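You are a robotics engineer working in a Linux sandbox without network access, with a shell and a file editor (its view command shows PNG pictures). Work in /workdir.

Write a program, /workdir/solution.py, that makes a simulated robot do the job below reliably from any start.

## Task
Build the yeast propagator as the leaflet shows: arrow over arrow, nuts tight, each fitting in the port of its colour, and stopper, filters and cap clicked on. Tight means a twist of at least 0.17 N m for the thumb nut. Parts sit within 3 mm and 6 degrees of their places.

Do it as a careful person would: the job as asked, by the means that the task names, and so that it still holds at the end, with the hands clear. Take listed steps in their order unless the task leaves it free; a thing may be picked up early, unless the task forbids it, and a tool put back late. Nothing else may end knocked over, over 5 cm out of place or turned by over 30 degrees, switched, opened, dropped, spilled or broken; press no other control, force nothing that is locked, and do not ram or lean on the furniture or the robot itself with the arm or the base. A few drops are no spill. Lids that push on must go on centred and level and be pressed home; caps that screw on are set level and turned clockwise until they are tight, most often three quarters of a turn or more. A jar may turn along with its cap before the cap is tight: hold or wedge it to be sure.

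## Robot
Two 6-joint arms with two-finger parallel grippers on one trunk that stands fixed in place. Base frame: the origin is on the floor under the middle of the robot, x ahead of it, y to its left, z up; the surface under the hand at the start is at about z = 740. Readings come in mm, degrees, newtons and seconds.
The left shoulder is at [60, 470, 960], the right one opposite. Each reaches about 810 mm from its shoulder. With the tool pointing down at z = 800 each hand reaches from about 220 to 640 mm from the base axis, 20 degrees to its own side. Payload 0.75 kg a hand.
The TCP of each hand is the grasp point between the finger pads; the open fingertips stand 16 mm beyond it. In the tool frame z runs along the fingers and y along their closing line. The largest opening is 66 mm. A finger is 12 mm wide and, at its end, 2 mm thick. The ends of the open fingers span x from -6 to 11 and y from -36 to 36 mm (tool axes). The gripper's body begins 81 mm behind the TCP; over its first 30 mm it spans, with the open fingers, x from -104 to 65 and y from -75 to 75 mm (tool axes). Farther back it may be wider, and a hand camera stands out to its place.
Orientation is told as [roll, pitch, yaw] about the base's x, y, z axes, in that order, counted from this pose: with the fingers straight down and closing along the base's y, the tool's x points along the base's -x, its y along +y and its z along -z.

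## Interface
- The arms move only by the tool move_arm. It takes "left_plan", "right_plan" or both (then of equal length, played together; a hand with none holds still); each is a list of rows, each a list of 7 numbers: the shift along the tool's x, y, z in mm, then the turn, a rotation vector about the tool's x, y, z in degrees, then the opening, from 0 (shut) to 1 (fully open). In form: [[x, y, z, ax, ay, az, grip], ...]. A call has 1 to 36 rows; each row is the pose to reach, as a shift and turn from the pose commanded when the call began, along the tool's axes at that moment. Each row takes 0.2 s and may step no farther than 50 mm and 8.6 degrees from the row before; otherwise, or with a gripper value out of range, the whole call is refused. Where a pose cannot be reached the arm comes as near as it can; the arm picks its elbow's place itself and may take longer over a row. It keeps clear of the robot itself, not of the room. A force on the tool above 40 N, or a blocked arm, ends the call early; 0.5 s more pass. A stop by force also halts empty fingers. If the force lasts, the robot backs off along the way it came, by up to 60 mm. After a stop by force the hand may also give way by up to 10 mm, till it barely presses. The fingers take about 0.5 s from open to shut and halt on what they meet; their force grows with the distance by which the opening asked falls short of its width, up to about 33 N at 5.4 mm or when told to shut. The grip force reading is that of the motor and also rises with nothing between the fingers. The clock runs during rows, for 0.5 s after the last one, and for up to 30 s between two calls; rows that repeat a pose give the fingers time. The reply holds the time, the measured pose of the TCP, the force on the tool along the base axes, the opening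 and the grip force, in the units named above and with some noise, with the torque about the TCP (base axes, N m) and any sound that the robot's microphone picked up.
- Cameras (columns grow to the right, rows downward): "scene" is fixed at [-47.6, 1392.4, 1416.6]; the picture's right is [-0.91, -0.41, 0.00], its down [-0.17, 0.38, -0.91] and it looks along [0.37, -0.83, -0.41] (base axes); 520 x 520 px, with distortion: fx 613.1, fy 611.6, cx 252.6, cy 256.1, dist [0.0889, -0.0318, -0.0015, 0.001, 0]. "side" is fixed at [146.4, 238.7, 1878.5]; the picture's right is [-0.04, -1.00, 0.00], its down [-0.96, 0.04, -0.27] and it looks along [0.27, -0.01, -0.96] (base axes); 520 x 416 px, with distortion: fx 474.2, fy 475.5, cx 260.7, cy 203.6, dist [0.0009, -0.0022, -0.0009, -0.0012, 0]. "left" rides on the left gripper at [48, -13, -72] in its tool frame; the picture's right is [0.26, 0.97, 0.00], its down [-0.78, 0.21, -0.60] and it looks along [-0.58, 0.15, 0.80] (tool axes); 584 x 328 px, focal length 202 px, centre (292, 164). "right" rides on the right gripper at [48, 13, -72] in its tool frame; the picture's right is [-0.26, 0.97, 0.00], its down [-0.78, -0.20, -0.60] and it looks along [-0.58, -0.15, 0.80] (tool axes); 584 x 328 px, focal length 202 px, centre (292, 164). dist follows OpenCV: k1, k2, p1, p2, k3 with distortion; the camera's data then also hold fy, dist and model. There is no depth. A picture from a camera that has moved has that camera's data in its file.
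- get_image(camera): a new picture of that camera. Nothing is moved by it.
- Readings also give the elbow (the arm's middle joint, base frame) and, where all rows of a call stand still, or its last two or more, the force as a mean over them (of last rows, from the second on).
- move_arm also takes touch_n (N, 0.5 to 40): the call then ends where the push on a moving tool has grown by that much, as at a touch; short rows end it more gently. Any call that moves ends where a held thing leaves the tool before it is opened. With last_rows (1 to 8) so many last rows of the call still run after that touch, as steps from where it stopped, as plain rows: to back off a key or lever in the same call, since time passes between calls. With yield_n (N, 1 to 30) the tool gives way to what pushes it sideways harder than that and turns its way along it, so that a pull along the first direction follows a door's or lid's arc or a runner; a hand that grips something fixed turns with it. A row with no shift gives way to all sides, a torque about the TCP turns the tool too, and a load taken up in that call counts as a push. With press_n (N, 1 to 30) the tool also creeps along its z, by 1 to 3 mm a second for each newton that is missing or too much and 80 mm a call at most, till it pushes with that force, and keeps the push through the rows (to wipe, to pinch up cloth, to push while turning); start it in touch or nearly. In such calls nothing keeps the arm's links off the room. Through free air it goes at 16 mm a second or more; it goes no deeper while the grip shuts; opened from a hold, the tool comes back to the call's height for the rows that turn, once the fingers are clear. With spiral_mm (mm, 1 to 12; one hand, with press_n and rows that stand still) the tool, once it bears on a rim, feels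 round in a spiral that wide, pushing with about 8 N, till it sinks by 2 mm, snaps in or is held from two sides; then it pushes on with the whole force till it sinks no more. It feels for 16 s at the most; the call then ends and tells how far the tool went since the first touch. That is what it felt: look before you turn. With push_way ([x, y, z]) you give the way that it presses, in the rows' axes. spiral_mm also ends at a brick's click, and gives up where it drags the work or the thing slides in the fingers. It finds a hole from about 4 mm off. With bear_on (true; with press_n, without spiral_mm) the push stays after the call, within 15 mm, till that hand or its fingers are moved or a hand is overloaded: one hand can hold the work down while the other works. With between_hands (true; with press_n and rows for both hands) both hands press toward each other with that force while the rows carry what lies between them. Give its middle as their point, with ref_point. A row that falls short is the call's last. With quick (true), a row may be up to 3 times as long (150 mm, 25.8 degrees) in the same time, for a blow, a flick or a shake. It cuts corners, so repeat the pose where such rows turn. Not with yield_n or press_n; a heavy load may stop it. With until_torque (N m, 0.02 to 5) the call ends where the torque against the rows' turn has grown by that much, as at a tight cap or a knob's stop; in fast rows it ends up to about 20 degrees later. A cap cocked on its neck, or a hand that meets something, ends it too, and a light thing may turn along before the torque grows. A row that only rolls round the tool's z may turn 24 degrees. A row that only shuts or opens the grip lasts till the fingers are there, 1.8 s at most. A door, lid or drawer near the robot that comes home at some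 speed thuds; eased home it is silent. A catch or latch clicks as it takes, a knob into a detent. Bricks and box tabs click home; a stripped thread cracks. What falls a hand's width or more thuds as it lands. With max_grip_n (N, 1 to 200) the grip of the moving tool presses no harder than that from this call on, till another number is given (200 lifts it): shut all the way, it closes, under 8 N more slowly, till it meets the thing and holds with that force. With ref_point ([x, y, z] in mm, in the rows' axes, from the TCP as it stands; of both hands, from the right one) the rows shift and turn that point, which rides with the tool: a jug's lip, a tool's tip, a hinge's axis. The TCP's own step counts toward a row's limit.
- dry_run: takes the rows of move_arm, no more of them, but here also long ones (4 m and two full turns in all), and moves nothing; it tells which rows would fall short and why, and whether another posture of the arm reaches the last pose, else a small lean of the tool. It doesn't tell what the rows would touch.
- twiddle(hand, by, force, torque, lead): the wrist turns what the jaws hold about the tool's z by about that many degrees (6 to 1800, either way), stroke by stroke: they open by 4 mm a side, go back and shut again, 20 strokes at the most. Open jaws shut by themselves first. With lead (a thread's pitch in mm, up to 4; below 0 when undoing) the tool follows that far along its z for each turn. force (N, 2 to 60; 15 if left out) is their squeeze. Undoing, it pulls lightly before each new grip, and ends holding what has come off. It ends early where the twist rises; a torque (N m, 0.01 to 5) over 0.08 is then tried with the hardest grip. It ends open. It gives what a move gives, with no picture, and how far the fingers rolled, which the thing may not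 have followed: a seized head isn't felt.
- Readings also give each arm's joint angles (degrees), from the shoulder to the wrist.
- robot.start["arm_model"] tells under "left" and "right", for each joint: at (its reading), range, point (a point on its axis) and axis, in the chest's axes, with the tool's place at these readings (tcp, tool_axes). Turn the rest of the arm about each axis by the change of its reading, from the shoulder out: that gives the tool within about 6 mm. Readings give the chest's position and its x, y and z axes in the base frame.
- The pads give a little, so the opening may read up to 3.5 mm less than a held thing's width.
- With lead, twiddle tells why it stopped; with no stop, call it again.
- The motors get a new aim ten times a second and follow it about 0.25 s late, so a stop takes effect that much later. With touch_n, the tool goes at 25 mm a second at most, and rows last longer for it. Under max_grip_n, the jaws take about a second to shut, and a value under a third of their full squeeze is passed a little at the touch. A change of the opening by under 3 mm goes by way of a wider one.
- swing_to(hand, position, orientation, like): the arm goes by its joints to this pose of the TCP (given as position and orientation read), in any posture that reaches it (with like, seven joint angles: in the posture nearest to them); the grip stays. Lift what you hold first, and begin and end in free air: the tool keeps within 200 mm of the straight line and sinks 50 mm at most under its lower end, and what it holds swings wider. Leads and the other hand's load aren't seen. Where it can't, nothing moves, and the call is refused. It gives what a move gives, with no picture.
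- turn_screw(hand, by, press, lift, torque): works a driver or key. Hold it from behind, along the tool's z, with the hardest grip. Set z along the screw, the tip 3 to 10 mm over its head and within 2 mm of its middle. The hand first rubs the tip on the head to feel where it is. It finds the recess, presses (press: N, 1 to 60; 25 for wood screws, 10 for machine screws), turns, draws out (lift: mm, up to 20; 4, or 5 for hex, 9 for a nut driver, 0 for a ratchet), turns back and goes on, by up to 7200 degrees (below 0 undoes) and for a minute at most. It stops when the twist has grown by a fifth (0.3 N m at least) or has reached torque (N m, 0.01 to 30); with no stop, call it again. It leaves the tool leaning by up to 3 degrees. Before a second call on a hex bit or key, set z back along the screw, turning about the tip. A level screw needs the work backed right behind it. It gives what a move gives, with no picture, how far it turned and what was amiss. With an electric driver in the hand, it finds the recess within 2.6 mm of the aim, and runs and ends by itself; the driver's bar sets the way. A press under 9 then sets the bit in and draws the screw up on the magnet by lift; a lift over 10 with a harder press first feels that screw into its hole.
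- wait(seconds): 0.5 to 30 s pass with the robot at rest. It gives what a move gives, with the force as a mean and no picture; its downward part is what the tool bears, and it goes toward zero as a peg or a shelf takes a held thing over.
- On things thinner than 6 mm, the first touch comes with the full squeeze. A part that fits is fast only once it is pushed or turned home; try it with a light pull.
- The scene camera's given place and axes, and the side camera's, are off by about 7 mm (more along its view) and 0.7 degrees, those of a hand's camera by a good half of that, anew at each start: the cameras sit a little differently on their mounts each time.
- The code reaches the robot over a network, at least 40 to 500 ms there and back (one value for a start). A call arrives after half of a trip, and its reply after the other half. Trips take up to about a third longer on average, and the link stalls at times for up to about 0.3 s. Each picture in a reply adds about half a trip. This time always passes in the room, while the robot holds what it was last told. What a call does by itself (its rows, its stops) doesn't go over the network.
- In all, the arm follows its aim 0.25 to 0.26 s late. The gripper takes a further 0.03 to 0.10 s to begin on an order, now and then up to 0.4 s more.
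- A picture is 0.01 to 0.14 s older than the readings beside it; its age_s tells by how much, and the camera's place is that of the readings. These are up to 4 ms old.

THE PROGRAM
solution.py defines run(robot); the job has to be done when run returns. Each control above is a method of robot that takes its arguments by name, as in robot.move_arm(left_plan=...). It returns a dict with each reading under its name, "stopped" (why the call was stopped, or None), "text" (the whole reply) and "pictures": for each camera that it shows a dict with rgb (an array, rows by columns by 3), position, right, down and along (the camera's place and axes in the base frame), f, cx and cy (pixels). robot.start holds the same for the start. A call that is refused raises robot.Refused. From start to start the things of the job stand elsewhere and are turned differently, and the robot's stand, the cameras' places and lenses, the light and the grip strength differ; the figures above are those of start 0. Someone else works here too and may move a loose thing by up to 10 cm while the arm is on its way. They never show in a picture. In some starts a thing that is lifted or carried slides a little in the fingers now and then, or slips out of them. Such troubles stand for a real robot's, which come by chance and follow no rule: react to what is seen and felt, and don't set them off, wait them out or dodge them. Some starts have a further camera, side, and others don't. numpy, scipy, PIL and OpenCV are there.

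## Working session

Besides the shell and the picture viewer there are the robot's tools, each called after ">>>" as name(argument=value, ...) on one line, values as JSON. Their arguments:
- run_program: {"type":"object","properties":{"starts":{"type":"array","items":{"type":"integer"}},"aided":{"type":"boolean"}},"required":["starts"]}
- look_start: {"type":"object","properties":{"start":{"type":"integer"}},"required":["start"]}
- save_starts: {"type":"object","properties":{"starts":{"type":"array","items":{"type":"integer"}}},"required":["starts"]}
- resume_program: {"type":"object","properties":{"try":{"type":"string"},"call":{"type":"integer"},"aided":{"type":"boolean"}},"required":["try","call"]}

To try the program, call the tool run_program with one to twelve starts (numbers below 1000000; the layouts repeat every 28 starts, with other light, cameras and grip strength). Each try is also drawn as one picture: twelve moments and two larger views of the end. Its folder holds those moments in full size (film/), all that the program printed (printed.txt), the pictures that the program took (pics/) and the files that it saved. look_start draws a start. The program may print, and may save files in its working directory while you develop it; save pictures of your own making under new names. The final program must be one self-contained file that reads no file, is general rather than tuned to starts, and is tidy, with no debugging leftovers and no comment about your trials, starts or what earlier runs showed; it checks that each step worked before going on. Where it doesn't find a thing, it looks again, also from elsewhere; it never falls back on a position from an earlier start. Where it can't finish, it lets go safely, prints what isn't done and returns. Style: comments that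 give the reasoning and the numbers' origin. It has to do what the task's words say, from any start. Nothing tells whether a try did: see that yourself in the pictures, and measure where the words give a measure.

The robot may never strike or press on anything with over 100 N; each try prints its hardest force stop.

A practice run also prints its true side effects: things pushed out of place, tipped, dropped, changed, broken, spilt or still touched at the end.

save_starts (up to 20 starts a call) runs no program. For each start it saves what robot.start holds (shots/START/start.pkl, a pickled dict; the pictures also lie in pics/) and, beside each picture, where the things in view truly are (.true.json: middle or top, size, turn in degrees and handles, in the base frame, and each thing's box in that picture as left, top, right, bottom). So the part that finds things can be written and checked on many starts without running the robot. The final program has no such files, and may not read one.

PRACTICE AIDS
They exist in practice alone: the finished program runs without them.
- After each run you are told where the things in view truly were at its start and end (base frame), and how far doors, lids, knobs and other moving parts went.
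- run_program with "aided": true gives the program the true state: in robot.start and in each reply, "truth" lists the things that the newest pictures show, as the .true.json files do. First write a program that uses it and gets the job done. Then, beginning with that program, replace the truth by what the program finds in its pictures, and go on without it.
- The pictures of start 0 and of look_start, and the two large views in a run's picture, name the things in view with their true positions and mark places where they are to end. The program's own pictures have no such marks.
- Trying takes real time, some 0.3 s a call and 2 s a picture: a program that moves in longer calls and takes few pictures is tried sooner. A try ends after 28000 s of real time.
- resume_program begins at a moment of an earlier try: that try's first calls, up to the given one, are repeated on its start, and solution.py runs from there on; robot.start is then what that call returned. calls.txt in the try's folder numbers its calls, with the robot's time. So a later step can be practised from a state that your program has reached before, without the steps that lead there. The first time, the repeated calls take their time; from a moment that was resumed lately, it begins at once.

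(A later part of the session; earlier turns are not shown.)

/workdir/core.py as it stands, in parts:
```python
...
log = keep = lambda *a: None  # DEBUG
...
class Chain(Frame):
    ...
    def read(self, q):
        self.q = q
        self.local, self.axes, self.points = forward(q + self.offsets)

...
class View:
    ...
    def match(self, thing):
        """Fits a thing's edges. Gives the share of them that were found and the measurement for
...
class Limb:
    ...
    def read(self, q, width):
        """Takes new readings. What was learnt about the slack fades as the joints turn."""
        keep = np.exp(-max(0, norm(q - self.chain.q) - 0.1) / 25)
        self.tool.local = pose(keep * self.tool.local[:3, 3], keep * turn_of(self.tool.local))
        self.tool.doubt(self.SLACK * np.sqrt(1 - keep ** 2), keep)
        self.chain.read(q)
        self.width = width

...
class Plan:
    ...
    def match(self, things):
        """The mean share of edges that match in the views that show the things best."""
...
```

```bash
cd /workdir && ls runs | tail -45 | tr '\n' ' '; echo; grep -l "left the tool\|thud" runs/*/log.txt; grep -H "left the tool\|thud" runs/03[789]*/log.txt | cut -c1-220; echo; grep -H "moved" runs/03[789]*/log.txt | cut -c1-200 | head -80; nproc; free -g
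```

```text
019_start0 020_start0 021_start1 021_start26 021_start3 021_start8 022_start26 023_start26 024_start26 025_start26 026_start26 027_start26 028_start8 029_start8 030_start8 031_start8 032_start8 033_start8 034_start8 035_start8 036_start8 037_start28 037_start29 037_start30 037_start31 038_start32 038_start33 038_start34 038_start35 038_start36 038_start37 038_start38 038_start39 039_start40 039_start41 039_start42 039_start43 039_start44 039_start45 039_start46 039_start47 039_start48 039_start49 039_start50 039_start51 
runs/019_start0/log.txt
runs/030_start8/log.txt
runs/037_start29/log.txt
runs/039_start46/log.txt
runs/037_start29/log.txt: 793 TEXT move_arm heard: thud, thud
runs/039_start46/log.txt: 939 TEXT move_arm heard: thud | stopped in row 15 (left hand): the held thing left the tool; the commanded pose is now the measured one
runs/039_start46/log.txt: 939 TROUBLE Trouble('the left arm was stopped: stopped in row 15 (left hand): the held thing left the tool; the commanded pose is now the measured one')

runs/037_start28/log.txt:  62 moved vessel 0.30 0.69 [  3.95  13.9  -13.47] [ 7.6  -2.63 -0.24]
runs/037_start28/log.txt: 702 moved stopper 0.56 0.92 [ 1.42 -0.43 -4.17] [-0.19 -0.75  0.  ]
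runs/037_start28/log.txt: 732 REFUSED swing_to it found no way there; nothing moved
runs/037_start28/log.txt: 782 REFUSED swing_to it found no way there; nothing moved
runs/037_start28/log.txt: 828 REFUSED swing_to it found no way there; nothing moved
runs/037_start28/log.txt: 830 REFUSED swing_to it found no way there; nothing moved
runs/037_start28/log.txt: 831 REFUSED swing_to it found no way there; nothing moved
runs/037_start28/log.txt: 832 REFUSED swing_to it found no way there; nothing moved
runs/037_start28/log.txt: 905 REFUSED swing_to it found no way there; nothing moved
runs/037_start28/log.txt: 906 REFUSED swing_to it found no way there; nothing moved
runs/037_start28/log.txt: 907 REFUSED swing_to it found no way there; nothing moved
runs/037_start28/log.txt: 908 REFUSED swing_to it found no way there; nothing moved
runs/037_start28/log.txt: 909 REFUSED swing_to it found no way there; nothing moved
runs/037_start28/log.txt:1060 moved air pipe 0.63 0.76 [-0.38 -0.48  0.7 ] [-0.32  0.06 -0.  ]
runs/037_start28/log.txt:1088 moved condenser 0.57 0.72 [-1.05 -2.23  1.77] [-1.38  1.08  0.05]
runs/037_start29/log.txt: 129 moved impeller 1 0.61 0.80 [ 0.61  0.09 -0.5 ] [ 0.1  -0.17  7.48]
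runs/037_start29/log.txt: 660 REFUSED swing_to it found no way there; nothing moved
runs/037_start29/log.txt: 661 REFUSED swing_to it found no way there; nothing moved
runs/037_start29/log.txt: 662 REFUSED swing_to it found no way there; nothing moved
runs/037_start29/log.txt: 664 REFUSED swing_to it found no way there; nothing moved
runs/037_start29/log.txt: 666 REFUSED swing_to it found no way there; nothing moved
runs/037_start29/log.txt: 668 REFUSED swing_to it found no way there; nothing moved
runs/037_start29/log.txt: 669 REFUSED swing_to it found no way there; nothing moved
runs/037_start29/log.txt: 670 REFUSED swing_to it found no way there; nothing moved
runs/037_start29/log.txt: 683 REFUSED swing_to it found no way there; nothing moved
runs/037_start29/log.txt: 684 REFUSED swing_to it found no way there; nothing moved
runs/037_start29/log.txt: 685 REFUSED swing_to it found no way there; nothing moved
runs/037_start29/log.txt: 687 REFUSED swing_to it found no way there; nothing moved
runs/037_start29/log.txt: 739 REFUSED swing_to it found no way there; nothing moved
runs/037_start29/log.txt: 741 REFUSED swing_to it found no way there; nothing moved
runs/037_start29/log.txt: 743 REFUSED swing_to it found no way there; nothing moved
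runs/037_start29/log.txt: 745 REFUSED swing_to it found no way there; nothing moved
runs/037_start29/log.txt: 746 REFUSED swing_to it found no way there; nothing moved
runs/037_start29/log.txt: 747 REFUSED swing_to it found no way there; nothing moved
runs/037_start29/log.txt: 749 REFUSED swing_to it found no way there; nothing moved
runs/037_start29/log.txt: 780 moved air pipe 0.37 0.52 [ -0.26  -0.33 -12.24] [ 0.14 -0.81 -0.01]
runs/037_start29/log.txt: 780 moved air pipe 0.52 0.58 [  0.17  -0.53 -12.33] [-1.02 -1.96 -0.04]
runs/037_start29/log.txt: 783 moved air pipe 0.36 0.53 [  0.65  -0.48 -11.87] [-1.43 -4.   -0.11]
runs/037_start29/log.txt: 783 moved air pipe 0.53 0.59 [ -0.19  -2.93 -11.05] [-0.49 -4.93 -1.94]
runs/037_start29/log.txt: 786 moved air pipe 0.32 0.66 [  0.21  -0.15 -10.77] [ 1.16 -4.12  4.26]
runs/037_start30/log.txt:  64 moved vessel 0.48 0.64 [-0.96 -8.12  7.32] [-4.91 -0.51 -1.3 ]
runs/037_start30/log.txt:  99 moved baffle cage 0.52 0.85 [ 2.08  0.95 -0.02] [ 0.95 -0.37 -0.25]
runs/037_start30/log.txt: 156 moved impeller 1 0.36 0.65 [0.88 2.72 3.96] [-1.9  -0.75  0.99]
runs/037_start30/log.txt: 223 moved impeller 2 0.43 0.87 [2.46 0.42 0.76] [ 0.46  0.5  -0.02]
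runs/037_start31/log.txt: 695 REFUSED swing_to it found no way there; nothing moved
runs/037_start31/log.txt: 697 REFUSED swing_to it found no way there; nothing moved
runs/037_start31/log.txt: 699 REFUSED swing_to it found no way there; nothing moved
runs/037_start31/log.txt: 748 REFUSED swing_to it found no way there; nothing moved
runs/037_start31/log.txt: 750 REFUSED swing_to it found no way there; nothing moved
runs/037_start31/log.txt: 752 REFUSED swing_to it found no way there; nothing moved
runs/037_start31/log.txt: 754 REFUSED swing_to it found no way there; nothing moved
runs/037_start31/log.txt: 804 REFUSED swing_to it found no way there; nothing moved
runs/037_start31/log.txt: 805 REFUSED swing_to it found no way there; nothing moved
runs/037_start31/log.txt: 806 REFUSED swing_to it found no way there; nothing moved
runs/037_start31/log.txt: 808 REFUSED swing_to it found no way there; nothing moved
runs/037_start31/log.txt: 851 REFUSED swing_to it found no way there; nothing moved
runs/037_start31/log.txt: 852 REFUSED swing_to it found no way there; nothing moved
runs/037_start31/log.txt: 853 REFUSED swing_to it found no way there; nothing moved
runs/037_start31/log.txt: 854 REFUSED swing_to it found no way there; nothing moved
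runs/037_start31/log.txt: 856 REFUSED swing_to it found no way there; nothing moved
runs/037_start31/log.txt: 929 REFUSED swing_to it found no way there; nothing moved
runs/037_start31/log.txt: 930 REFUSED swing_to it found no way there; nothing moved
runs/038_start32/log.txt: 122 moved impeller 1 0.62 0.94 [ 2.51 -0.48  0.  ] [ 0.    0.   -5.16]
runs/038_start32/log.txt: 732 REFUSED swing_to it found no way there; nothing moved
runs/038_start32/log.txt: 789 REFUSED swing_to it found no way there; nothing moved
runs/038_start32/log.txt: 790 REFUSED swing_to it found no way there; nothing moved
runs/038_start32/log.txt: 791 REFUSED swing_to it found no way there; nothing moved
runs/038_start32/log.txt: 845 REFUSED swing_to it found no way there; nothing moved
runs/038_start32/log.txt: 846 REFUSED swing_to it found no way there; nothing moved
runs/038_start32/log.txt: 847 REFUSED swing_to it found no way there; nothing moved
runs/038_start32/log.txt: 848 REFUSED swing_to it found no way there; nothing moved
runs/038_start32/log.txt: 849 REFUSED swing_to it found no way there; nothing moved
runs/038_start32/log.txt: 850 REFUSED swing_to it found no way there; nothing moved
runs/038_start32/log.txt: 852 REFUSED swing_to it found no way there; nothing moved
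runs/038_start32/log.txt: 853 REFUSED swing_to it found no way there; nothing moved
runs/038_start32/log.txt: 854 REFUSED swing_to it found no way there; nothing moved
runs/038_start32/log.txt: 905 REFUSED swing_to it found no way there; nothing moved
runs/038_start32/log.txt: 906 REFUSED swing_to it found no way there; nothing moved
runs/038_start32/log.txt: 907 REFUSED swing_to it found no way there; nothing moved
runs/038_start32/log.txt: 908 REFUSED swing_to it found no way there; nothing moved
2
               total        used        free      shared  buff/cache   available
Mem:               3           0           2           0           1           3
Swap:              0           0           0
```

```bash
cd /workdir && ls runs/039_*46* | head -30; head -c 1500 runs/039_*46*/calls.txt; cat sumr.py; cat cl.py; cat show.py; cat lg; cat ed.py
```

```text
calls.pkl
calls.txt
film
film.png
log.txt
pics
printed.txt
snap
solution.py
1 1.6 s swing_to
2 3.4 s swing_to
3 5.8 s move_arm
4 5.9 s get_image
5 8.3 s move_arm
6 8.5 s get_image
7 11.5 s move_arm
8 11.6 s get_image
9 13.8 s move_arm
10 13.9 s get_image
11 17.8 s move_arm
12 17.9 s get_image
13 24.6 s move_arm
14 24.7 s get_image
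15 29.7 s move_arm
16 29.8 s get_image
17 32.1 s move_arm
18 32.2 s get_image
19 35.2 s move_arm
20 35.3 s get_image
21 37.8 s move_arm
22 37.9 s get_image
23 41.6 s move_arm
24 43.6 s move_arm
25 43.7 s get_image
26 46.0 s move_arm
27 46.0 s get_image
28 48.1 s move_arm
29 48.2 s get_image
30 50.5 s move_arm
31 50.6 s get_image
32 55.9 s move_arm
33 56.0 s get_image
34 58.4 s move_arm
35 58.5 s get_image
36 63.8 s move_arm
37 63.9 s get_image
38 67.3 s move_arm
39 67.4 s get_image
40 69.7 s move_arm
41 69.8 s get_image
42 71.7 s move_arm
43 94.3 s move_arm
44 94.4 s get_image
45 96.7 s move_arm
46 96.8 s get_image
47 97.8 s swing_to
48 98.7 s swing_to
49 99.5 s swing_to
50 100.4 s swing_to
51 101.8 s move_arm
52 103.6 s move_arm
53 103.7 s get_image
54 108.6 s move_arm
55 108.7 s get_image
56 109.8 s swing_to
57 110.7 s swing_to
58 112.5 s move_arm
59 113.5 s move_arm
60 115.3 s move_arm
61 115.4 s get_image
62 121.5 s move_arm
63 121.6 s get_image
64 124.1 s move_arm
65 124.2 s get_image
66 125.1 s swing_to
67 126.0 s swing_to
68 126.9 s swing_to
69 127.7 s swing_to
70 129.2 s move_arm
71 131.0 s move_arm
72 131.1 s get_image
73 136.5 s move_arm
74 141.4 s move_arm
75 141.5 s get_image
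76 141.6 s get_image
77 142.7 s swin"""one summary per run dir"""
import sys,glob,re,collections
for d in sorted(sum((glob.glob(f'/workdir/runs/{r}*') for r in sys.argv[1:]),[])):
    L=open(d+'/log.txt').read().split('\n'); pk=collections.Counter(); ev=[]; downs=0; last=''
    for l in L:
        if ' PECK ' in l: pk[re.match(r' *\d+ PECK (.*) \d+ \[',l).group(1)]+=1
        if ' down ' in l and ' off ' in l: downs+=1
        if 'TROUBLE' in l: ev.append(l.strip().replace("TROUBLE Trouble(",'')[:95])
        if 'TEXT' in l and 'snap' not in l and 'stopped' not in l: ev.append(l.strip()[:80])
        if 'Error' in l: ev.append(l.strip()[:80])
        if ' END ' in l: last=l.strip()
    print(d.split('/')[-1],last,'downs',downs,'snaps',sum('heard: snap' in l for l in L),'pecks',{k:v for k,v in pk.items() if v>2})
    for e in ev[:8]: print('    ',e)
"""cl.py run from to : the calls"""
import sys,glob,pickle,numpy as np
np.set_printoptions(precision=1,suppress=True,linewidth=200)
calls=pickle.load(open(glob.glob(f'runs/{sys.argv[1]}*/calls.pkl')[0],'rb'))
side=sys.argv[4] if len(sys.argv)>4 else None
for n,name,kw,o in calls:
    if int(sys.argv[2])<=n<=int(sys.argv[3]) and name!='get_image':
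        s=kw.get('hand') or ('left' if 'left_plan' in kw else 'right')
        if side and s!=side: continue
        p=kw.get(s+'_plan')
        print(n,name,s,len(p) if p else '',np.array(p[-1]) if p else '','->',o[s+'_position'],o[s+'_orientation'],o[s+'_joint angles'],o[s+'_grip_width'],o[s+'_wrist_force'],o['stopped'] or '')
"""show.py run call[,call..] [crop:thing] : snapshots with the model drawn over them"""
import sys,glob,harness,numpy as np,cv2
import core as c
from tools import sheet
from dv import crop
def get(run,n,study=True):
    f=glob.glob(f'runs/{run}*/snap/{n:04d}.pkl'); k=-1
    if not f: f=glob.glob(f'runs/{run}*/snap/{n+1:04d}.pkl'); k=0
    rig,x=harness.load(f[0]); vs,wary=x if isinstance(x,tuple) else ([x],())
    for v in vs: v.__dict__.pop('image',None)
    if study: rig.shares=c.study(vs,wary)
    return rig,vs[k]
def overlay(v,s=1.5,gain=130,box=None,dots=True):
    im=(v.balanced(0.2)[...,::-1]*gain).clip(0,255).astype(np.uint8); im=cv2.resize(im,None,fx=s,fy=s,interpolation=cv2.INTER_CUBIC)
    for t in v.world.things if dots else []:
        if len(t.shape.edges) and c.carry(c.inverse(v.arm.camera.pose),t.middle)[2]>-t.shape.size:
            for p in v.edge_points(t,t.pose,v.arm.camera.pose)[0]: cv2.circle(im,tuple(np.round(((p+.5)*s-.5)*16).astype(int)),12,(0,255,255) if t.parent not in [a.tool for a in v.world.arms] else (255,0,255),-1,cv2.LINE_AA,4)
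    if box: im=im[int(box[1]*s):int(box[3]*s),int(box[0]*s):int(box[2]*s)]
    return im
if __name__=='__main__':
    run=sys.argv[1]; ns=[int(x) for x in sys.argv[2].split(',')]; o=dict(a.split('=') for a in sys.argv[3:]); ims=[]; lab=[]
    for n in ns:
        rig,v=get(run,n,int(o.get('study',1)))
        for dots in {'0':[0],'1':[1],'2':[0,1]}[o.get('dots','1')]:
            if 'crop' in o: ims.append(crop(v,rig.parts[o['crop']],int(o.get('size',380)),things=v.world.things,dots=dots,rad=float(o.get('rad',0)) or None,pad=float(o.get('pad',1.15))))
            else: ims.append(overlay(v,float(o.get('s',1.3)),box=eval(o.get('box','None')),dots=dots))
            lab.append(f'{n} {v.arm.side}')
    sheet(ims,'v/a.png',int(o.get('cols',4 if 'crop' in o else 2)),1,lab)
#!/bin/bash
# lg run [from] [to] : compact log
f=$(ls -d /workdir/runs/$1*/ | head -1)log.txt
awk -v a=${2:-0} -v b=${3:-99999} '($1+0>=a && $1+0<=b) || ($1+0==0 && b==99999)' $f | sed -E "s/ sd \[[^]]*\]//; s/follow (.)[a-z]* \[[^]]*\]/\1/; ${M:+#}s/ way \[[^]]*\] miss \[[^]]*\]//" | sed -E 's/\[ +/[/g; s/  +/ /g; s/ \]/]/g; s/([0-9]\.[0-9])0/\1/g; s/([ [-])0\./\1./g' | cut -c1-${W:-200}
def sub(f,a,b,n=1):
    f=f if '/' in f else __import__('glob').glob(f'/workdir/src/{f}_*.py')[0]
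    s=open(f).read(); assert s.count(a)>=1,(f,a); open(f,'w').write(s.replace(a,b,n))
def between(f,a,b,new):
    f=__import__('glob').glob(f'/workdir/src/{f}_*.py')[0]
    s=open(f).read(); i=s.index(a); j=s.index(b,i) if b else len(s); open(f,'w').write(s[:i]+new+s[j:])
```

```bash
cd /workdir && grep -H " moved " runs/03[789]*/log.txt | grep -v REFUSED | sed 's/runs\///; s/\/log.txt//' | cut -c1-110 | awk '{print}' | tail -n +14 | head -90; cat t22.py
```

```text
037_start30: 223 moved impeller 2 0.43 0.87 [2.46 0.42 0.76] [ 0.46  0.5  -0.02]
038_start32: 122 moved impeller 1 0.62 0.94 [ 2.51 -0.48  0.  ] [ 0.    0.   -5.16]
038_start32: 997 moved condenser 0.55 0.71 [0.21 0.45 1.35] [ 2.95 -1.13 -0.03]
038_start33: 212 moved gasket 0.40 0.92 [-0.03  0.11 -6.52] [ 0.88 -0.6  -0.06]
038_start33: 212 moved gasket 0.92 0.93 [ 0.05  0.08 -6.44] [ 0.92 -0.67 -0.  ]
038_start34: 203 moved gasket 0.41 0.72 [ 0.38 -0.15 -5.45] [ 0.35 -0.52  0.1 ]
038_start34: 203 moved gasket 0.72 0.95 [ 0.44  0.44 -8.02] [ 2.91 -0.87  0.07]
038_start34: 968 moved condenser 0.64 0.76 [-0.07  1.08 -2.76] [ 0.96  0.35 -0.  ]
038_start34:1016 moved condenser 0.49 0.79 [ 1.19 -0.8  -6.06] [0.35 0.71 0.03]
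038_start37: 491 moved nut 3 0.41 0.63 [-0.23  0.45  0.47] [-2.02 -1.97  0.02]
038_start37: 491 moved nut 3 0.63 0.75 [-0.66  0.69  1.19] [-2.22 -2.06  0.03]
038_start37:1113 moved cap 0.59 0.86 [ 0.59 -0.54  0.05] [-3.34 -1.74 -0.02]
038_start37:1121 moved cap 0.52 0.82 [-0.66 -0.48  1.73] [ 0.23 -0.05 -0.01]
038_start38: 325 moved nut 1 0.64 0.78 [ 1.26 -1.46  0.83] [-3.31 -2.5   0.04]
039_start40: 150 moved impeller 1 0.60 0.75 [-0.75  0.19  0.91] [ 0.21  0.52 -9.62]
039_start40: 150 moved impeller 1 0.75 0.83 [ 0.16 -0.1  -0.41] [-0.47 -0.56 -9.67]
039_start40: 274 moved nut 1 0.67 0.83 [-1.08  0.12  0.82] [ 0.38  1.15 -0.02]
039_start40: 286 moved nut 1 0.70 0.84 [-1.19  0.5   0.33] [ 1.72  4.51 -0.04]
039_start40: 461 moved nut 3 0.59 0.72 [-0.17  0.12  0.09] [-1.22 -2.62  0.01]
039_start40: 731 moved sample pipe 0.77 0.93 [ 0.26  2.92 -1.63] [ 1.05 -0.12  0.  ]
039_start41:1142 moved cap 0.61 0.82 [-0.67 -0.3   2.03] [-0.08 -3.54 -0.01]
039_start41:1149 moved cap 0.64 0.81 [-0.39  0.48 -4.58] [ 0.04 13.95  0.04]
039_start42: 282 moved nut 1 0.62 0.74 [ 0.24 -0.29  0.27] [-1.24 -4.06  0.  ]
039_start42: 282 moved nut 1 0.74 0.77 [-0.05 -0.15  0.34] [-0.84 -2.48 -0.01]
039_start42: 366 moved nut 2 0.56 0.83 [-1.6   0.36  0.71] [-0.46 -0.48 -0.01]
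039_start44: 172 moved impeller 2 0.62 0.77 [-0.25  0.23  0.95] [-0.92 -1.95  0.41]
039_start44: 451 moved nut 3 0.47 0.69 [-1.7   1.25  0.35] [ 1.42  1.73 -0.01]
039_start45: 484 moved nut 3 0.73 0.87 [-0.    0.16  0.95] [-0.43 -0.51  0.02]
039_start45:1204 moved cap 0.47 0.87 [-1.07 -0.52  2.66] [ 0.14 -2.83  0.01]
039_start45:1268 moved condenser 0.65 0.77 [ 0.47 -1.21  1.17] [-0.85  0.53  0.02]
039_start47: 760 moved stopper 0.72 0.88 [0.04 0.08 0.5 ] [ 2.42 -0.89 -0.02]
039_start47:1189 moved cap 0.61 0.83 [-3.35 -1.03  3.  ] [-0.31  5.57  0.01]
039_start47:1200 moved cap 0.50 0.94 [ 2.51  0.76 -1.74] [ 0.3  -1.58  0.02]
039_start48: 138 moved impeller 1 0.48 0.79 [-0.41  0.2  -5.81] [-0.27 -0.34 -0.08]
039_start48: 138 moved impeller 1 0.79 0.81 [-0.19  0.1  -5.58] [-1.04 -1.69 -0.03]
039_start48: 166 moved impeller 2 0.58 0.83 [-0.02 -0.02  0.93] [-0.77 -1.6   6.85]
039_start48: 343 moved nut 2 0.39 0.58 [ 0.83  0.04 -0.4 ] [-0.64 -4.06  0.02]
039_start48: 343 moved nut 2 0.58 0.64 [-1.72  0.31  2.35] [ 0.1   0.55 -0.  ]
039_start48: 421 moved nut 3 0.49 0.71 [-1.61  1.21  0.99] [0.22 0.68 0.04]
039_start48: 647 moved stopper 0.70 0.88 [-0.24 -0.04  0.98] [-2.44 -1.38 -0.  ]
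039_start48: 651 moved stopper 0.73 0.89 [ 0.37  0.21 -1.74] [ 1.47  2.31 -0.01]
039_start48:1054 moved condenser 0.59 0.72 [ 0.6  -0.25  1.  ] [-0.19  0.64 -0.09]
039_start49: 100 moved baffle cage 0.48 0.78 [-3.83  1.04  0.15] [1.19 4.26 2.94]
039_start50: 239 moved nut 1 0.54 0.70 [-2.54 -0.04  1.84] [ 0.46  1.67 -0.01]
039_start51: 166 moved impeller 2 0.61 0.90 [0.24 0.69 0.  ] [-0.   -0.    3.03]
039_start51: 377 moved nut 2 0.37 0.67 [-1.99  0.24  0.52] [-0.54 -1.51 -0.02]
039_start51: 720 moved stopper 0.76 0.88 [-2.14  0.34  2.33] [ 0.86  1.99 -0.  ]
039_start51: 903 moved temperature probe 0.54 0.67 [ 0.44 -0.52 -7.69] [-0.07 -0.3   0.15]
039_start51: 911 moved temperature probe 0.67 0.92 [-0.06  0.9  -5.46] [-0.34  0.13 -0.01]
039_start51: 999 moved temperature probe 0.75 0.93 [ 0.17  2.45 -3.47] [ 0.87 -0.04  0.  ]
"""in-hand pose of every held part at every look, found with a wide search along its axis"""
import sys,glob,harness,numpy as np
import core as c
from multiprocessing import Pool
def one(d):
    out=[]; ref={}
    for f in sorted(glob.glob(d+'/snap/[0-9]*.pkl')):
        n=int(f[-8:-4]); rig,x=harness.load(f)
        if not isinstance(x,tuple): continue
        vs,wary=x
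        for arm in rig.both:
            t=arm.held; v=[v for v in vs if v.arm is arm]
            if not t or not v: continue
            v=v[0]; v.__dict__.pop('image',None)
            key=(arm.side,t.name,arm.firm)
            if key not in ref: ref[key]=t.local.copy(); last=0
            st=rig.world.state(); res=[]
            for dz in (0,-5,-10,-15,-20,5,10):
                rig.world.restore(st); t.local=t.local@c.pose(dz*c.Z); t.doubt(t.play*.6)
                s=v.fit(t) or 0; res.append((s-.03*(dz!=0),t.local.copy()))
                if dz==0 and s>.85: break
            rig.world.restore(st)
            s,L=max(res,key=lambda r:r[0]); D=c.inverse(ref[key])@L
            z=c.carry(D,arm.hold.height*c.Z)-arm.hold.height*c.Z
            if abs(z[2]-last)>2.5: out.append(f'{n}{arm.side[0]} {t.name} s{s:.2f} {z.round(1)} {c.turn_of(D).round(0)}')
            last=z[2]
    return d[-7:]+' '+' | '.join(out)
if __name__=='__main__':
    for r in Pool(2).imap(one,sorted(sum((glob.glob(f'runs/{a}*') for a in sys.argv[1:]),[]))): print(r,flush=True)
```

```bash
cd /workdir && ./lg 039_start46 905 942; cat runs/039_start46/printed.txt | tail -30 | cut -c1-300
```

```text
 905 r off [-.57 -1.54 -3.27] F [.1 .9 -4.5]
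 906 look r oxygen probe:0.92
 906 CHECKPOINT oxygen probe t 1386.1 real 1958
 906 travel right 0 7 9
 907 r off [1.28 -1.35 -1.07] F [2.9 4.3 -4.3]
 909 look r oxygen probe:0.92
 909 travel left 0 20 29
 910 l off [1.32 .68 2.05] F [-2.3 4.5 -.6]
 912 look lr oxygen probe:0.93
 912 travel left 0 4 6
 913 l off [.7 1.77 .89] F [1.1 -1.4 1.8]
 915 look lr oxygen probe:0.9
 916 REFUSED swing_to it found no way there; nothing moved
 917 l off [.32 -1.15 2.07] F [.0 -.1 4.5]
 917 down left off [.29 -1.13 2.05] [-.03 -.2 .03] F [.0 -.1 4.5] run [.8 1.17 1.57 -3.67 -2. 3.98] [.4 .3 -15.2] [-1.2 1.1 -.6]
 918 REFUSED swing_to it found no way there; nothing moved
 919 l off [-.08 -1.02 1.42] F [.5 -.3 3.8]
 919 down left off [-.1 -1.01 1.41] [-.43 -.21 .] F [.5 -.3 3.8] run [.8 1.17 1.57 -3.67 -2. 3.98] [.4 .3 -15.2] [-1.2 1.1 -.6]
 920 REFUSED swing_to it found no way there; nothing moved
 921 l off [.37 -.7 .72] F [.6 -.3 4.0]
 921 down left off [.36 -.69 .71] [.15 -.02 .24] F [.6 -.3 4.0] run [.8 1.17 1.57 -3.67 -2. 3.98] [.4 .3 -15.2] [-1.2 1.1 -.6]
 923 look lr oxygen probe:0.86
 924 REFUSED swing_to it found no way there; nothing moved
 925 l off [.59 -.88 1.67] F [-.3 .9 5.0]
 925 down left off [.58 -.9 1.69] [-.33 -.12 .15] F [-.3 .9 5.0] run [.8 1.17 1.56 -3.69 -2. 3.98] [.4 .3 -15.2] [-1.2 1.1 -.6]
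 926 REFUSED swing_to it found no way there; nothing moved
 927 l off [-.48 -.18 .99] F [.1 .1 4.0]
 927 down left off [-.48 -.19 1.] [-.02 -.02 -.08] F [.1 .1 4.0] run [.8 1.17 1.56 -3.69 -2. 3.99] [.4 .3 -15.2] [-1.2 1.1 -.6]
 928 REFUSED swing_to it found no way there; nothing moved
 929 l off [-.28 -.49 1.29] F [-.3 .3 5.3]
 929 down left off [-.28 -.5 1.3] [-. -.1 -.32] F [-.3 .3 5.3] run [.8 1.17 1.56 -3.69 -2. 3.99] [.4 .3 -15.2] [-1.2 1.1 -.6]
 930 REFUSED swing_to it found no way there; nothing moved
 931 l off [-.2 -.21 .92] F [-.2 -.3 4.9]
 931 down left off [-.2 -.22 .92] [-.13 .06 .17] F [-.2 -.3 4.9] run [.8 1.17 1.56 -3.69 -2. 3.99] [.4 .3 -15.2] [-1.2 1.1 -.6]
 933 look lr oxygen probe:0.85
 934 closed left oxygen probe 16.9 20.9 at [.04 .72 1.49]
 936 r off [.5 -.23 -.83] F [3.7 3.8 -4.3]
 938 look lr oxygen probe:0.93
 938 CHECKPOINT oxygen probe t 1427.4 real 1993
 938 seat oxygen probe .33
 938 travel left 1099.91 20 23
 939 TEXT move_arm heard: thud | stopped in row 15 (left hand): the held thing left the tool; the commanded pose is now the measured one
 939 TROUBLE Trouble('the left arm was stopped: stopped in row 15 (left hand): the held thing left the tool; the commanded pose is now the measured one')
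 942 l off [.55 .57 9.04] F [-8.0 3.1 -4.2]
the left arm was stopped: stopped in row 15 (left hand): the held thing left the tool; the commanded pose is now the measured one; trying again
the oxygen probe is nowhere to be seen; trying again
the oxygen probe is nowhere to be seen; trying again
the oxygen probe is nowhere to be seen; trying again
the oxygen probe is nowhere to be seen; trying again
Stopped, since the oxygen probe is nowhere to be seen. Not done: oxygen probe, acidity probe, condenser, cap, air filter, exhaust filter
```

```bash
cd /workdir && grep -H -B6 "left the tool\|thud" runs/019_start0/log.txt runs/030_start8/log.txt | cut -d/ -f2- | cut -c1-190; ./lg 037_start29 755 795 | cut -c1-120 | grep -v "REFUSED\| l off"
```

```text
019_start0/log.txt- 363 follow left [463.51 332.74 937.07] off [ 0.06 -0.88  4.14] way [ 1  1  1 -1 -1 -1] miss [-0.25 -0.32 -0.39  0.22  0.49  0.09] F [2.30 -1.20 2.00]
019_start0/log.txt- 364 follow left [463.49 332.7  911.07] off [-2.45  0.37 -1.6 ] way [ 1  1  1 -1 -1 -1] miss [ 0.    0.08  0.22 -0.15  0.34 -0.09] F [0.80 -1.20 2.80]
019_start0/log.txt- 365 follow left [463.49 332.7  911.07] off [-0.55  0.52 -1.6 ] way [ 0  1  1  1 -1  1] miss [ 0.01  0.1   0.18  0.08 -0.11 -0.07] F [-0.50 -0.50 2.10]
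019_start0/log.txt- 366 follow left [463.49 332.7  911.07] off [0.03 0.12 1.01] way [ 0  1  1 -1 -1  1] miss [ 0.    0.11 -0.38  0.03  0.57 -0.04] F [0.90 0.10 2.10]
019_start0/log.txt: 368 TEXT move_arm stopped in row 4 (left hand): the held thing left the tool; the commanded pose is now the measured one
--
019_start0/log.txt-                                   ~~~~~~~~^^^^^^^^^^^^^^^^
019_start0/log.txt-  File "/workdir/core.py", line 1073, in grip
019_start0/log.txt-    return self.play([q - self.lag(q, 0)] * rest, **options)
019_start0/log.txt-           ~~~~~~~~~^^^^^^^^^^^^^^^^^^^^^^^^^^^^^^^^^^^^^^^^
019_start0/log.txt-  File "/workdir/core.py", line 1009, in play
019_start0/log.txt-    raise Trouble(f"the {self.side} arm was stopped: {reply['stopped']}")
019_start0/log.txt:core.Trouble: the left arm was stopped: stopped in row 4 (left hand): the held thing left the tool; the commanded pose is now the measured one
--
030_start8/log.txt- 683 follow left [474.1   83.3  913.21] off [-19.26 -12.25   0.6 ] way [ 1 -1  1  1 -1  1] miss [-1.99 -0.05  0.03 -0.79  1.46 -1.02] F [-6.20 -2.60 -1.60]
030_start8/log.txt- 683 tighten nut 3 2 80 twist 0.12 lag -1.11 G 10.80 T [0.03 0.08 0.12]
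030_start8/log.txt- 684 follow left [474.1   83.3  913.21] off [-19.73 -13.14   0.31] way [ 1  1 -1  1 -1  1] miss [-2.09  0.12 -0.25 -0.78  1.6  -1.12] F [-19.10 14.70 6.10]
030_start8/log.txt- 684 tighten nut 3 2 85 twist 0.14 lag -1.05 G 10.40 T [0.01 -0.20 0.14]
030_start8/log.txt- 685 follow left [474.1   83.3  913.21] off [-20.73 -13.44   0.59] way [ 1 -1  1  1 -1  1] miss [-2.19 -0.31  0.51 -0.77  1.08 -0.73] F [-5.80 -0.80 0.30]
030_start8/log.txt- 685 tighten nut 3 2 90 twist 0.07 lag -1.60 G 10.30 T [0.12 0.13 0.07]
030_start8/log.txt: 686 TEXT move_arm stopped in row 4 (left hand): the held thing left the tool; the commanded pose is now the measured one
--
030_start8/log.txt-  File "/workdir/core.py", line 1038, in follow
030_start8/log.txt-    reply = self.play(commands + commands[-1:] * rest, **options)
030_start8/log.txt-  File "/workdir/core.py", line 1022, in play
030_start8/log.txt-    reply = self.call('move_arm', **{self.side + '_plan': rows}, **options)
030_start8/log.txt-  File "/workdir/core.py", line 983, in call
030_start8/log.txt-    raise Trouble(f"the {self.side} arm was stopped: {reply['stopped']}")
030_start8/log.txt:core.Trouble: the left arm was stopped: stopped in row 4 (left hand): the held thing left the tool; the commanded pose is now the measured one
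 755 r off [.38 .09 -.66] F [3.8 3.2 -3.7]
 757 look lr air pipe:0.85
 757 CHECKPOINT air pipe t 1144.8 real 1981
 757 seat air pipe .12
 757 travel left 1105.23 20 24
 758 watch 200
 758 travel right 0 20 50
 759 r off [-.23 1.54 .22] F [-6.7 -10.8 -1.0]
 761 look lr air pipe:0.85 head plate:0.89 stand:0.67
 763 down left off [.02 .86 .89] [-.04 -.31 .11] F [.5 .1 2.9]
 765 look lr air pipe:0.86 head plate:0.87 stand:0.67
 767 down left off [-.48 -.13 .63] [-.08 .16 -.09] F [1.0 -.7 2.1]
 769 down left off [-.12 .09 .56] [.06 .05 .11] F [.3 -.2 2.3]
 770 PECK air pipe 0 [-.05 -.56] -1.97 lean .08 F 1.9
 772 down left off [-.11 .24 -.31] [.08 .01 -.26] F [-.9 .9 2.1]
 773 PECK air pipe 1 [.45 -.32] -3.27 lean .08 F 1.6
 774 OFFSET air pipe [1.06 -2.95 1.52] [-.52 -.26 -.08] w 6.8
 775 press 5 dq [.04 .01 -.1 -.05 .49 .04] F [.7 .0 9.6] at [533.76 364.68 940.68]
 775 OFFSET air pipe [.61 -.97 1.24] [-.15 -.09 -.] w 6.8
 776 press 10 dq [.04 -.12 .02 -.18 .47 .31] F [3.8 -1.2 15.8] at [532.27 365.1 940.75]
 776 OFFSET air pipe [-.33 1.35 1.29] [.21 .06 -.13] w 6.8
 780 moved air pipe .37 .52 [-.26 -.33 -12.24] [.14 -.81 -.01]
 780 moved air pipe .52 .58 [.17 -.53 -12.33] [-1.02 -1.96 -.04]
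 780 look lr air pipe:0.58
 780 OFFSET air pipe [-.27 -.47 -12.34] [-2.17 -.37 -.04] w 17.4
 783 moved air pipe .36 .53 [.65 -.48 -11.87] [-1.43 -4. -.11]
 783 moved air pipe .53 .59 [-.19 -2.93 -11.05] [-.49 -4.93 -1.94]
 783 look lr air pipe:0.59
 783 OFFSET air pipe [-2.42 -1.63 -11.05] [-4.22 -2.59 -1.96] w 17.4
 786 moved air pipe .32 .66 [.21 -.15 -10.77] [1.16 -4.12 4.26]
 786 look lr air pipe:0.66
 786 OFFSET air pipe [.05 -.27 -10.78] [-2.59 -3.42 4.22] w 17.4
 787 TROUBLE Trouble('the air pipe does not sit in its place')
 790 r off [-.81 -.28 -2.5] F [4.9 6.7 -1.4]
 790 travel right 0 20 50
 791 r off [-.1 1.77 -.35] F [2.5 2.4 1.1]
 791 choose left air pipe [13.54 15.03 18.09 18.14]
 791 travel left 0 20 50
 792 choose right air pipe [inf inf]
 792 travel left 0 20 39
 793 TEXT move_arm heard: thud, thud
 794 look l air pipe:0.44
 794 travel left 0 5 7
```

```bash
cd /workdir && python - <<'E'
import glob,re
for d in sorted(glob.glob('runs/03[789]*')):
    L=open(d+'/log.txt').read().split('\n')
    r=[re.match(r' *\d+ closed right (.*?) \d',l).group(1) for l in L if ' closed right ' in l]
    print(d[-7:],r)
E
python show.py 039_start46 932,933,937,938 s=1.2
```

```text
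start28 ['impeller', 'nut', 'stopper', 'sample pipe', 'air pipe', 'temperature probe', 'oxygen probe', 'condenser']
start29 ['stopper', 'sample pipe', 'air pipe']
start30 ['impeller', 'impeller']
start31 ['nut', 'stopper', 'sample pipe', 'air pipe', 'temperature probe', 'oxygen probe', 'condenser']
start32 ['impeller', 'nut', 'stopper', 'sample pipe', 'air pipe', 'temperature probe', 'oxygen probe', 'condenser', 'cap']
start33 ['impeller', 'stopper', 'sample pipe', 'air pipe']
start34 ['impeller', 'nut', 'stopper', 'sample pipe', 'air pipe', 'temperature probe', 'oxygen probe', 'condenser']
start35 ['impeller', 'impeller', 'nut', 'nut', 'nut', 'stopper', 'sample pipe', 'air pipe', 'temperature probe', 'oxygen probe', 'acidity probe', 'condenser', 'cap', 'air filter']
start36 ['impeller', 'impeller']
start37 ['impeller', 'impeller', 'nut', 'stopper', 'sample pipe', 'air pipe', 'temperature probe', 'oxygen probe', 'acidity probe', 'condenser', 'cap', 'exhaust filter']
start38 ['impeller', 'impeller', 'nut', 'nut', 'stopper', 'sample pipe', 'air pipe', 'temperature probe', 'oxygen probe', 'acidity probe', 'condenser', 'air filter', 'exhaust filter']
start39 ['impeller', 'stopper', 'sample pipe', 'air pipe', 'temperature probe', 'oxygen probe', 'condenser']
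start40 ['impeller', 'stopper', 'sample pipe', 'air pipe', 'temperature probe', 'oxygen probe', 'acidity probe', 'condenser']
start41 ['impeller', 'impeller', 'nut', 'nut', 'stopper', 'sample pipe', 'air pipe', 'temperature probe', 'oxygen probe', 'acidity probe', 'condenser', 'cap', 'air filter']
start42 ['impeller', 'nut', 'stopper', 'sample pipe', 'air pipe', 'temperature probe', 'oxygen probe', 'acidity probe', 'condenser', 'cap']
start43 ['impeller', 'nut', 'stopper', 'sample pipe', 'air pipe', 'temperature probe', 'condenser']
start44 ['impeller', 'nut', 'stopper', 'sample pipe', 'air pipe', 'temperature probe', 'oxygen probe', 'condenser', 'cap']
start45 ['impeller', 'nut', 'nut', 'stopper', 'sample pipe', 'air pipe', 'temperature probe', 'oxygen probe', 'condenser', 'cap']
start46 ['impeller', 'nut', 'sample pipe', 'air pipe', 'temperature probe', 'oxygen probe']
start47 ['impeller', 'impeller', 'nut', 'nut', 'nut', 'stopper', 'sample pipe', 'air pipe', 'temperature probe', 'oxygen probe', 'acidity probe', 'condenser', 'cap', 'exhaust filter']
start48 ['impeller', 'stopper', 'sample pipe', 'air pipe', 'temperature probe', 'oxygen probe', 'condenser']
start49 []
start50 ['stopper', 'sample pipe', 'air pipe', 'temperature probe', 'condenser']
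start51 ['impeller', 'stopper', 'sample pipe', 'air pipe', 'temperature probe']
```

View /workdir/v/a.png

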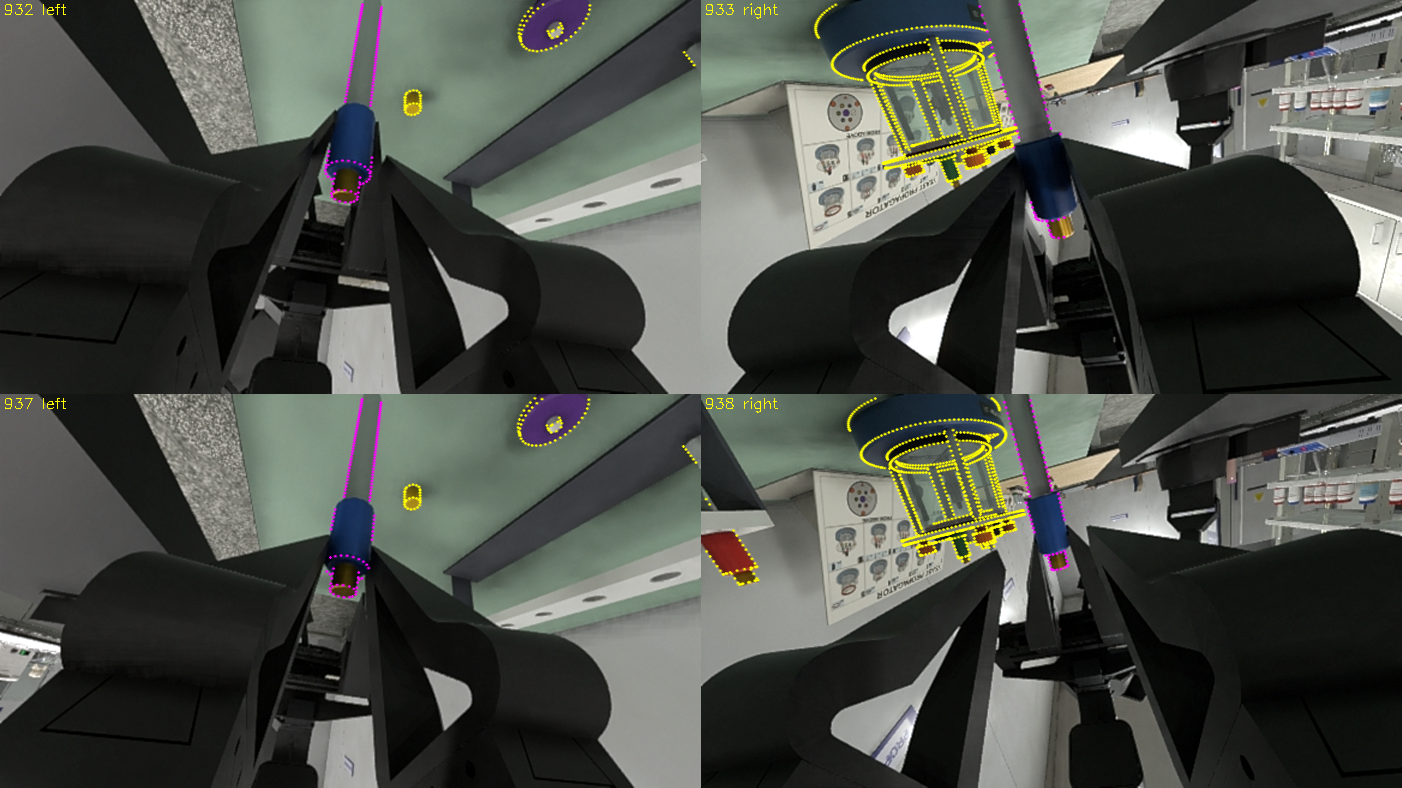

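```bash
cd /workdir && ./lg 039_start49 60 112 | cut -c1-150; grep -h "PECK baffle\|OFFSET baffle\|OFFSET vessel" runs/039*/log.txt | sed -E "s/ sd \[[^]]*\]//" | sed -E 's/\[ +/[/g; s/  +/ /g' | cut -c1-110 | paste - - | column -t -s$'\t' | head -40
```

```text
 61 look lr stand:0.73 vessel:0.69
 63 down left off [-.35 .94 -.39] [.28 -.07 .18] F [3.2 -1.1 -3.9] run [1.05 1.03 1.78 -2. -2.71 2.02] [-. . -15.1] [-1.7 .3 .]
 65 down left off [-.76 .62 -2.4] [-.03 .58 -.12] F [.4 -.6 -1.7] run [1.05 1.03 1.78 -2. -2.71 2.02] [-. . -15.1] [-1.7 .3 .]
 67 down left off [-.47 -.6 -3.15] [.32 .36 -.21] F [-.2 .7 -2.0] run [1.05 1.03 1.78 -2. -2.71 2.02] [-. . -15.1] [-1.7 .3 .]
 69 down left off [-.71 .66 -.64] [.04 -.17 -.03] F [-.5 .9 -2.2] run [1.05 1.03 1.78 -2. -2.71 2.02] [-. . -15.1] [-1.7 .3 .]
 70 PECK vessel 0 [-1.01 .22] -5.31 lean .18 F -2.4
 72 look lr vessel:0.74
 73 l off [1.57 .13 2.63] F [1.0 -.1 6.7]
 73 OFFSET vessel [-1.46 -1.02 .55] [-.1 .14 -.08] w 4.3
 75 l off [.58 .39 -.19] F [1.9 -1.1 -3.1]
 77 look lr vessel:0.72
 77 OFFSET vessel [-1.57 -.32 -.16] [.67 .19 -.09] w 16.6
 77 CHECKPOINT vessel t 155.3 real 199
 77 travel right 0 20 50
 78 r off [-.63 -1.4 .41] F [3.5 2.4 1.3]
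 78 choose left baffle cage [1.77 2.57]
 78 travel left 936.0 18 18
 79 l off [-1.6 -1.16 -.52] F [.5 -.8 2.4]
 80 look l baffle cage:0.9
 80 travel left 0 4 6
 81 l off [-.33 -.28 -.5] F [.2 -.7 2.2]
 82 look l baffle cage:0.91
 84 down left off [.07 .5 .09] [.24 .19 -.04] F [.5 .3 2.6] run [.8 1.27 .9 -2.04 -2.52 2.] [.3 .3 -15.1] [-1.3 1.2 -.2]
 85 closed left baffle cage 7.2 30.0 at [-.21 -.34 -.1]
 86 l off [-.5 1.1 -3.43] F [.6 -1.1 -5.8]
 87 look l baffle cage:0.87
 87 CHECKPOINT baffle cage t 176.5 real 215
 87 seat baffle cage 1.43
 87 travel left 997.53 17 19
 88 l off [-.35 1.4 -4.3] F [.2 -.2 .4]
 88 watch 160
 88 travel right 0 20 50
 89 r off [-1.26 .39 -.88] F [-5.3 -6.0 1.2]
 91 look lr baffle cage:0.79 stand:0.68
 93 down left off [-.05 .43 -1.61] [.32 .04 .07] F [.1 .0 .4] run [1.05 .9 1.51 -2. -2. 2.] [.2 -. -15.8] [-1.6 1.2 -.7]
 95 look lr baffle cage:0.81 stand:0.66
 97 down left off [.24 .46 -.79] [.18 .18 .18] F [.1 .2 -.3] run [1.05 .9 1.49 -2. -2. 2.] [.2 -. -15.7] [-1.7 1.2 -.7]
 98 PECK baffle cage 0 [1.39 .36] -3.41 lean .25 F .7
 100 moved baffle cage .48 .78 [-3.83 1.04 .15] [1.19 4.26 2.94]
 100 look lr baffle cage:0.78
 101 TEXT move_arm stopped in row 17 (left hand): the force on the tool passed its limit at 43 N (the readings are from after the stop); the commanded
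 101 TROUBLE Trouble('the left arm was stopped: stopped in row 17 (left hand): the force on the tool passed its limit at 43 N (the readings are from a
 103 l off [.84 .4 14.35] F [2.0 -.7 -4.4]
 104 r off [.13 -1.27 1.75] F [1.6 1.2 -2.8]
 104 seat baffle cage 3.37
 104 travel left 0 17 19
 105 l off [.46 -.03 13.28] F [-4.5 1.8 -1.8]
 105 watch 160
 105 travel right 0 20 50
 106 r off [-.69 .23 3.92] F [1.0 .2 2.0]
 108 look lr baffle cage:0.28 stand:0.6 head plate:0.22
 108 TROUBLE Trouble('the baffle cage does not show in the fingers')
 110 l off [-.24 -.47 14.25] F [1.6 -1.4 -2.9]
 111 r off [.13 -1.56 1.34] F [.4 .5 -3.4]
 111 seat baffle cage 3.39
 111 travel left 0 17 19
 112 l off [-.34 -1.57 10.69] F [.7 -.4 .3]
 112 watch 160
 112 travel right 0 20 50bash: column: command not found
```

```bash
cd /workdir && python show.py 039_start49 92,93,99,100 s=1.2; cat plan.py | head -70
```

```text
"""offline dry run of all plans on the true layouts"""
import sys,types,pickle,time,traceback,harness,lay
import core as c, numpy as np
from core import *
np.set_printoptions(precision=0)
def build(s):
    d=pickle.load(open(f'shots/{s}/start.pkl','rb')); job=Job(types.SimpleNamespace(start=d,Refused=KeyError)); P=job.parts
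    T=lay.things(s); cnt={}
    N={'propagator stand':('stand',90),'culture vessel':('vessel',0),'vessel gasket':('gasket',0),'head plate':('head plate',90),'baffle cage':('baffle cage',45),'impeller':('impeller ',0),'thumb nut':('nut ',0),'acidity probe':('rack',0)}
    for t in T:
        if t['name'] in N:
            n,o=N[t['name']]
            if n[-1]==' ': cnt[n]=cnt.get(n,0)+1; n+=str(cnt[n])
            P[n].local=pose((*t['centre'][:2],TABLE),Z*(t['yaw']+o))
    if not P['rack'].local[2,3]:
        t=[t for t in T if t['name']=='exhaust condenser'][0]; P['rack'].local=pose((*t['centre'][:2],TABLE),Z*t['yaw'])@pose(-230*X)
    job.world.things+=[t for t in P.values() if t.pose[2,3]>700]
    rng=np.random.default_rng(s+SEED)
    for t in P.values():
        if t.pose[2,3]<700:
            pts=np.vstack([carry(k.pose,k.shape.skin) for k in job.world.things])
            while True:
                p=rng.uniform((430,P['stand'].pose[1,3]-430),(550,P['stand'].pose[1,3]-120))
                g=norm(pts[:,:2]-p,axis=1).min()
                if 40<g<(55 if HARD else 200) and carry(inverse(P['rack'].pose),(*p,0))[1]*0==0 and (carry(inverse(P['rack'].pose),(*p,0))[1]<0 or carry(inverse(P['rack'].pose),(*p,0))[0]<-40): break
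            t.local=pose((*p,TABLE)); job.world.things.append(t)
    for a in job.both: a.read(a.solve(PARKED[a.side])[0],OPEN)
    return job
def one(s):
    job=build(s); out=[]; st=dict(gap=99,spare=99,n=0)
    def follow(arm,path,**o):
        pts=job.obstacles(arm,skip=[st['thing']]); q=arm.chain.q
        for T in path:
            q,sp=arm.solve(T,q[3]); st['spare']=min(st['spare'],sp)
            if not((q>LOWEST).all() and (q<HIGHEST).all()): out.append(f'!LIMIT {arm.side} {q}')
            g=job.clearance(arm,T,arm.width,pts)
            if g<min(st['gap'],-.5):
                st['c'].append(f"@{traceback.extract_stack()[-2].name}/{traceback.extract_stack()[-3].name} {arm.side[0]} {T[:3,3]} {g:.0f} "+min(job.world.things,key=lambda t:99 if t is st['thing'] else job.clearance(arm,T,arm.width,carry(t.pose,t.shape.skin))).name)
            st['gap']=min(st['gap'],g)
        arm.read(q,arm.opening or arm.width); st['n']+=len(path)+4
        return dict(text='click',left_wrist_torque=[0,0,.5])
    def grip(arm,o,**k):
        arm.width=o or arm.width-13*bool(arm.opening); arm.opening=o
    def hop(arm,q,rate=0): follow(arm,[arm.place(q)])
    Arm.hop=hop; Job.check_seat=lambda *a:0
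    def press(a,f,p): job.clicks+=1
    Arm.follow=follow; Arm.grip=grip; Arm.press=press
    job.look=lambda *a:1.0; job.report=lambda *a:0; job.twist=lambda r:(1,1); job.reply={'left_wrist_force':[0,0,0],'right_wrist_force':[0,0,0],'left_grasp_force':0,'right_grasp_force':0}
    def log(*a):
        if a[0]=='choose': st['c'].append(f"{a[1][0]}{min(a[3]):.0f}/{np.argmin(a[3])}")
        if a[0]=='seat': st['c'].append(f"s{a[2]:.0f}")
        if a[0]=='travel' and a[4]<min(a[3],3)-1: st['c'].append(f"T{a[4]}")
        if a[0]=='down' and '-d' in sys.argv: print(st['thing'].name,a[1],np.array2string(a[8],precision=1),a[9],a[10])
        if a[0]=='stroke': st['c'].append(f"k{a[2]}")
    c.log=log
    take=job.take
    def tk(arm,thing,hold,tool,lift):
        k=job.cost(arm,thing.pose@tool,lift,hold.opening,job.obstacles(arm,skip=[thing])); st['used']=max(st['used'],k); st['c'].append(f'<{arm.side[0]}{k:.0f}t{180-lean(tool):.0f}>'); take(arm,thing,hold,tool,lift)
    job.take=tk
    t0=time.time()
    st.update(c=[]); boxed=job.boxed_in()
    if boxed: out.append('!boxed '+str([b.name for b in boxed]))
    for step,aside in [(b,True) for b in boxed]+[(b,False) for b in BODY+NUTS+FITTINGS]:
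        st.update(thing=job.parts[step.name],gap=99,spare=99,c=[],used=0)
        try:
            job.mount(step,aside)
            if step in NUTS and not aside: job.turns[step.name]=4.6; job.run_down(step)
        except Trouble as e:
            out.append(f'!{step.name}: {e} {st["c"]} {st["thing"].pose[:2,3]} {job.stand.pose[:2,3]} {job.parts["rack"].pose[:2,3]} {turn_of(job.parts["rack"].pose)}')
            for a in job.both: a.held=None; a.read(a.solve(PARKED[a.side])[0],OPEN)Traceback (most recent call last):
  File "/workdir/show.py", line 23, in <module>
    rig,v=get(run,n,int(o.get('study',1)))
          ~~~^^^^^^^^^^^^^^^^^^^^^^^^^^^^^
  File "/workdir/show.py", line 9, in get
    rig,x=harness.load(f[0]); vs,wary=x if isinstance(x,tuple) else ([x],())
                       ~^^^
IndexError: list index out of range
```

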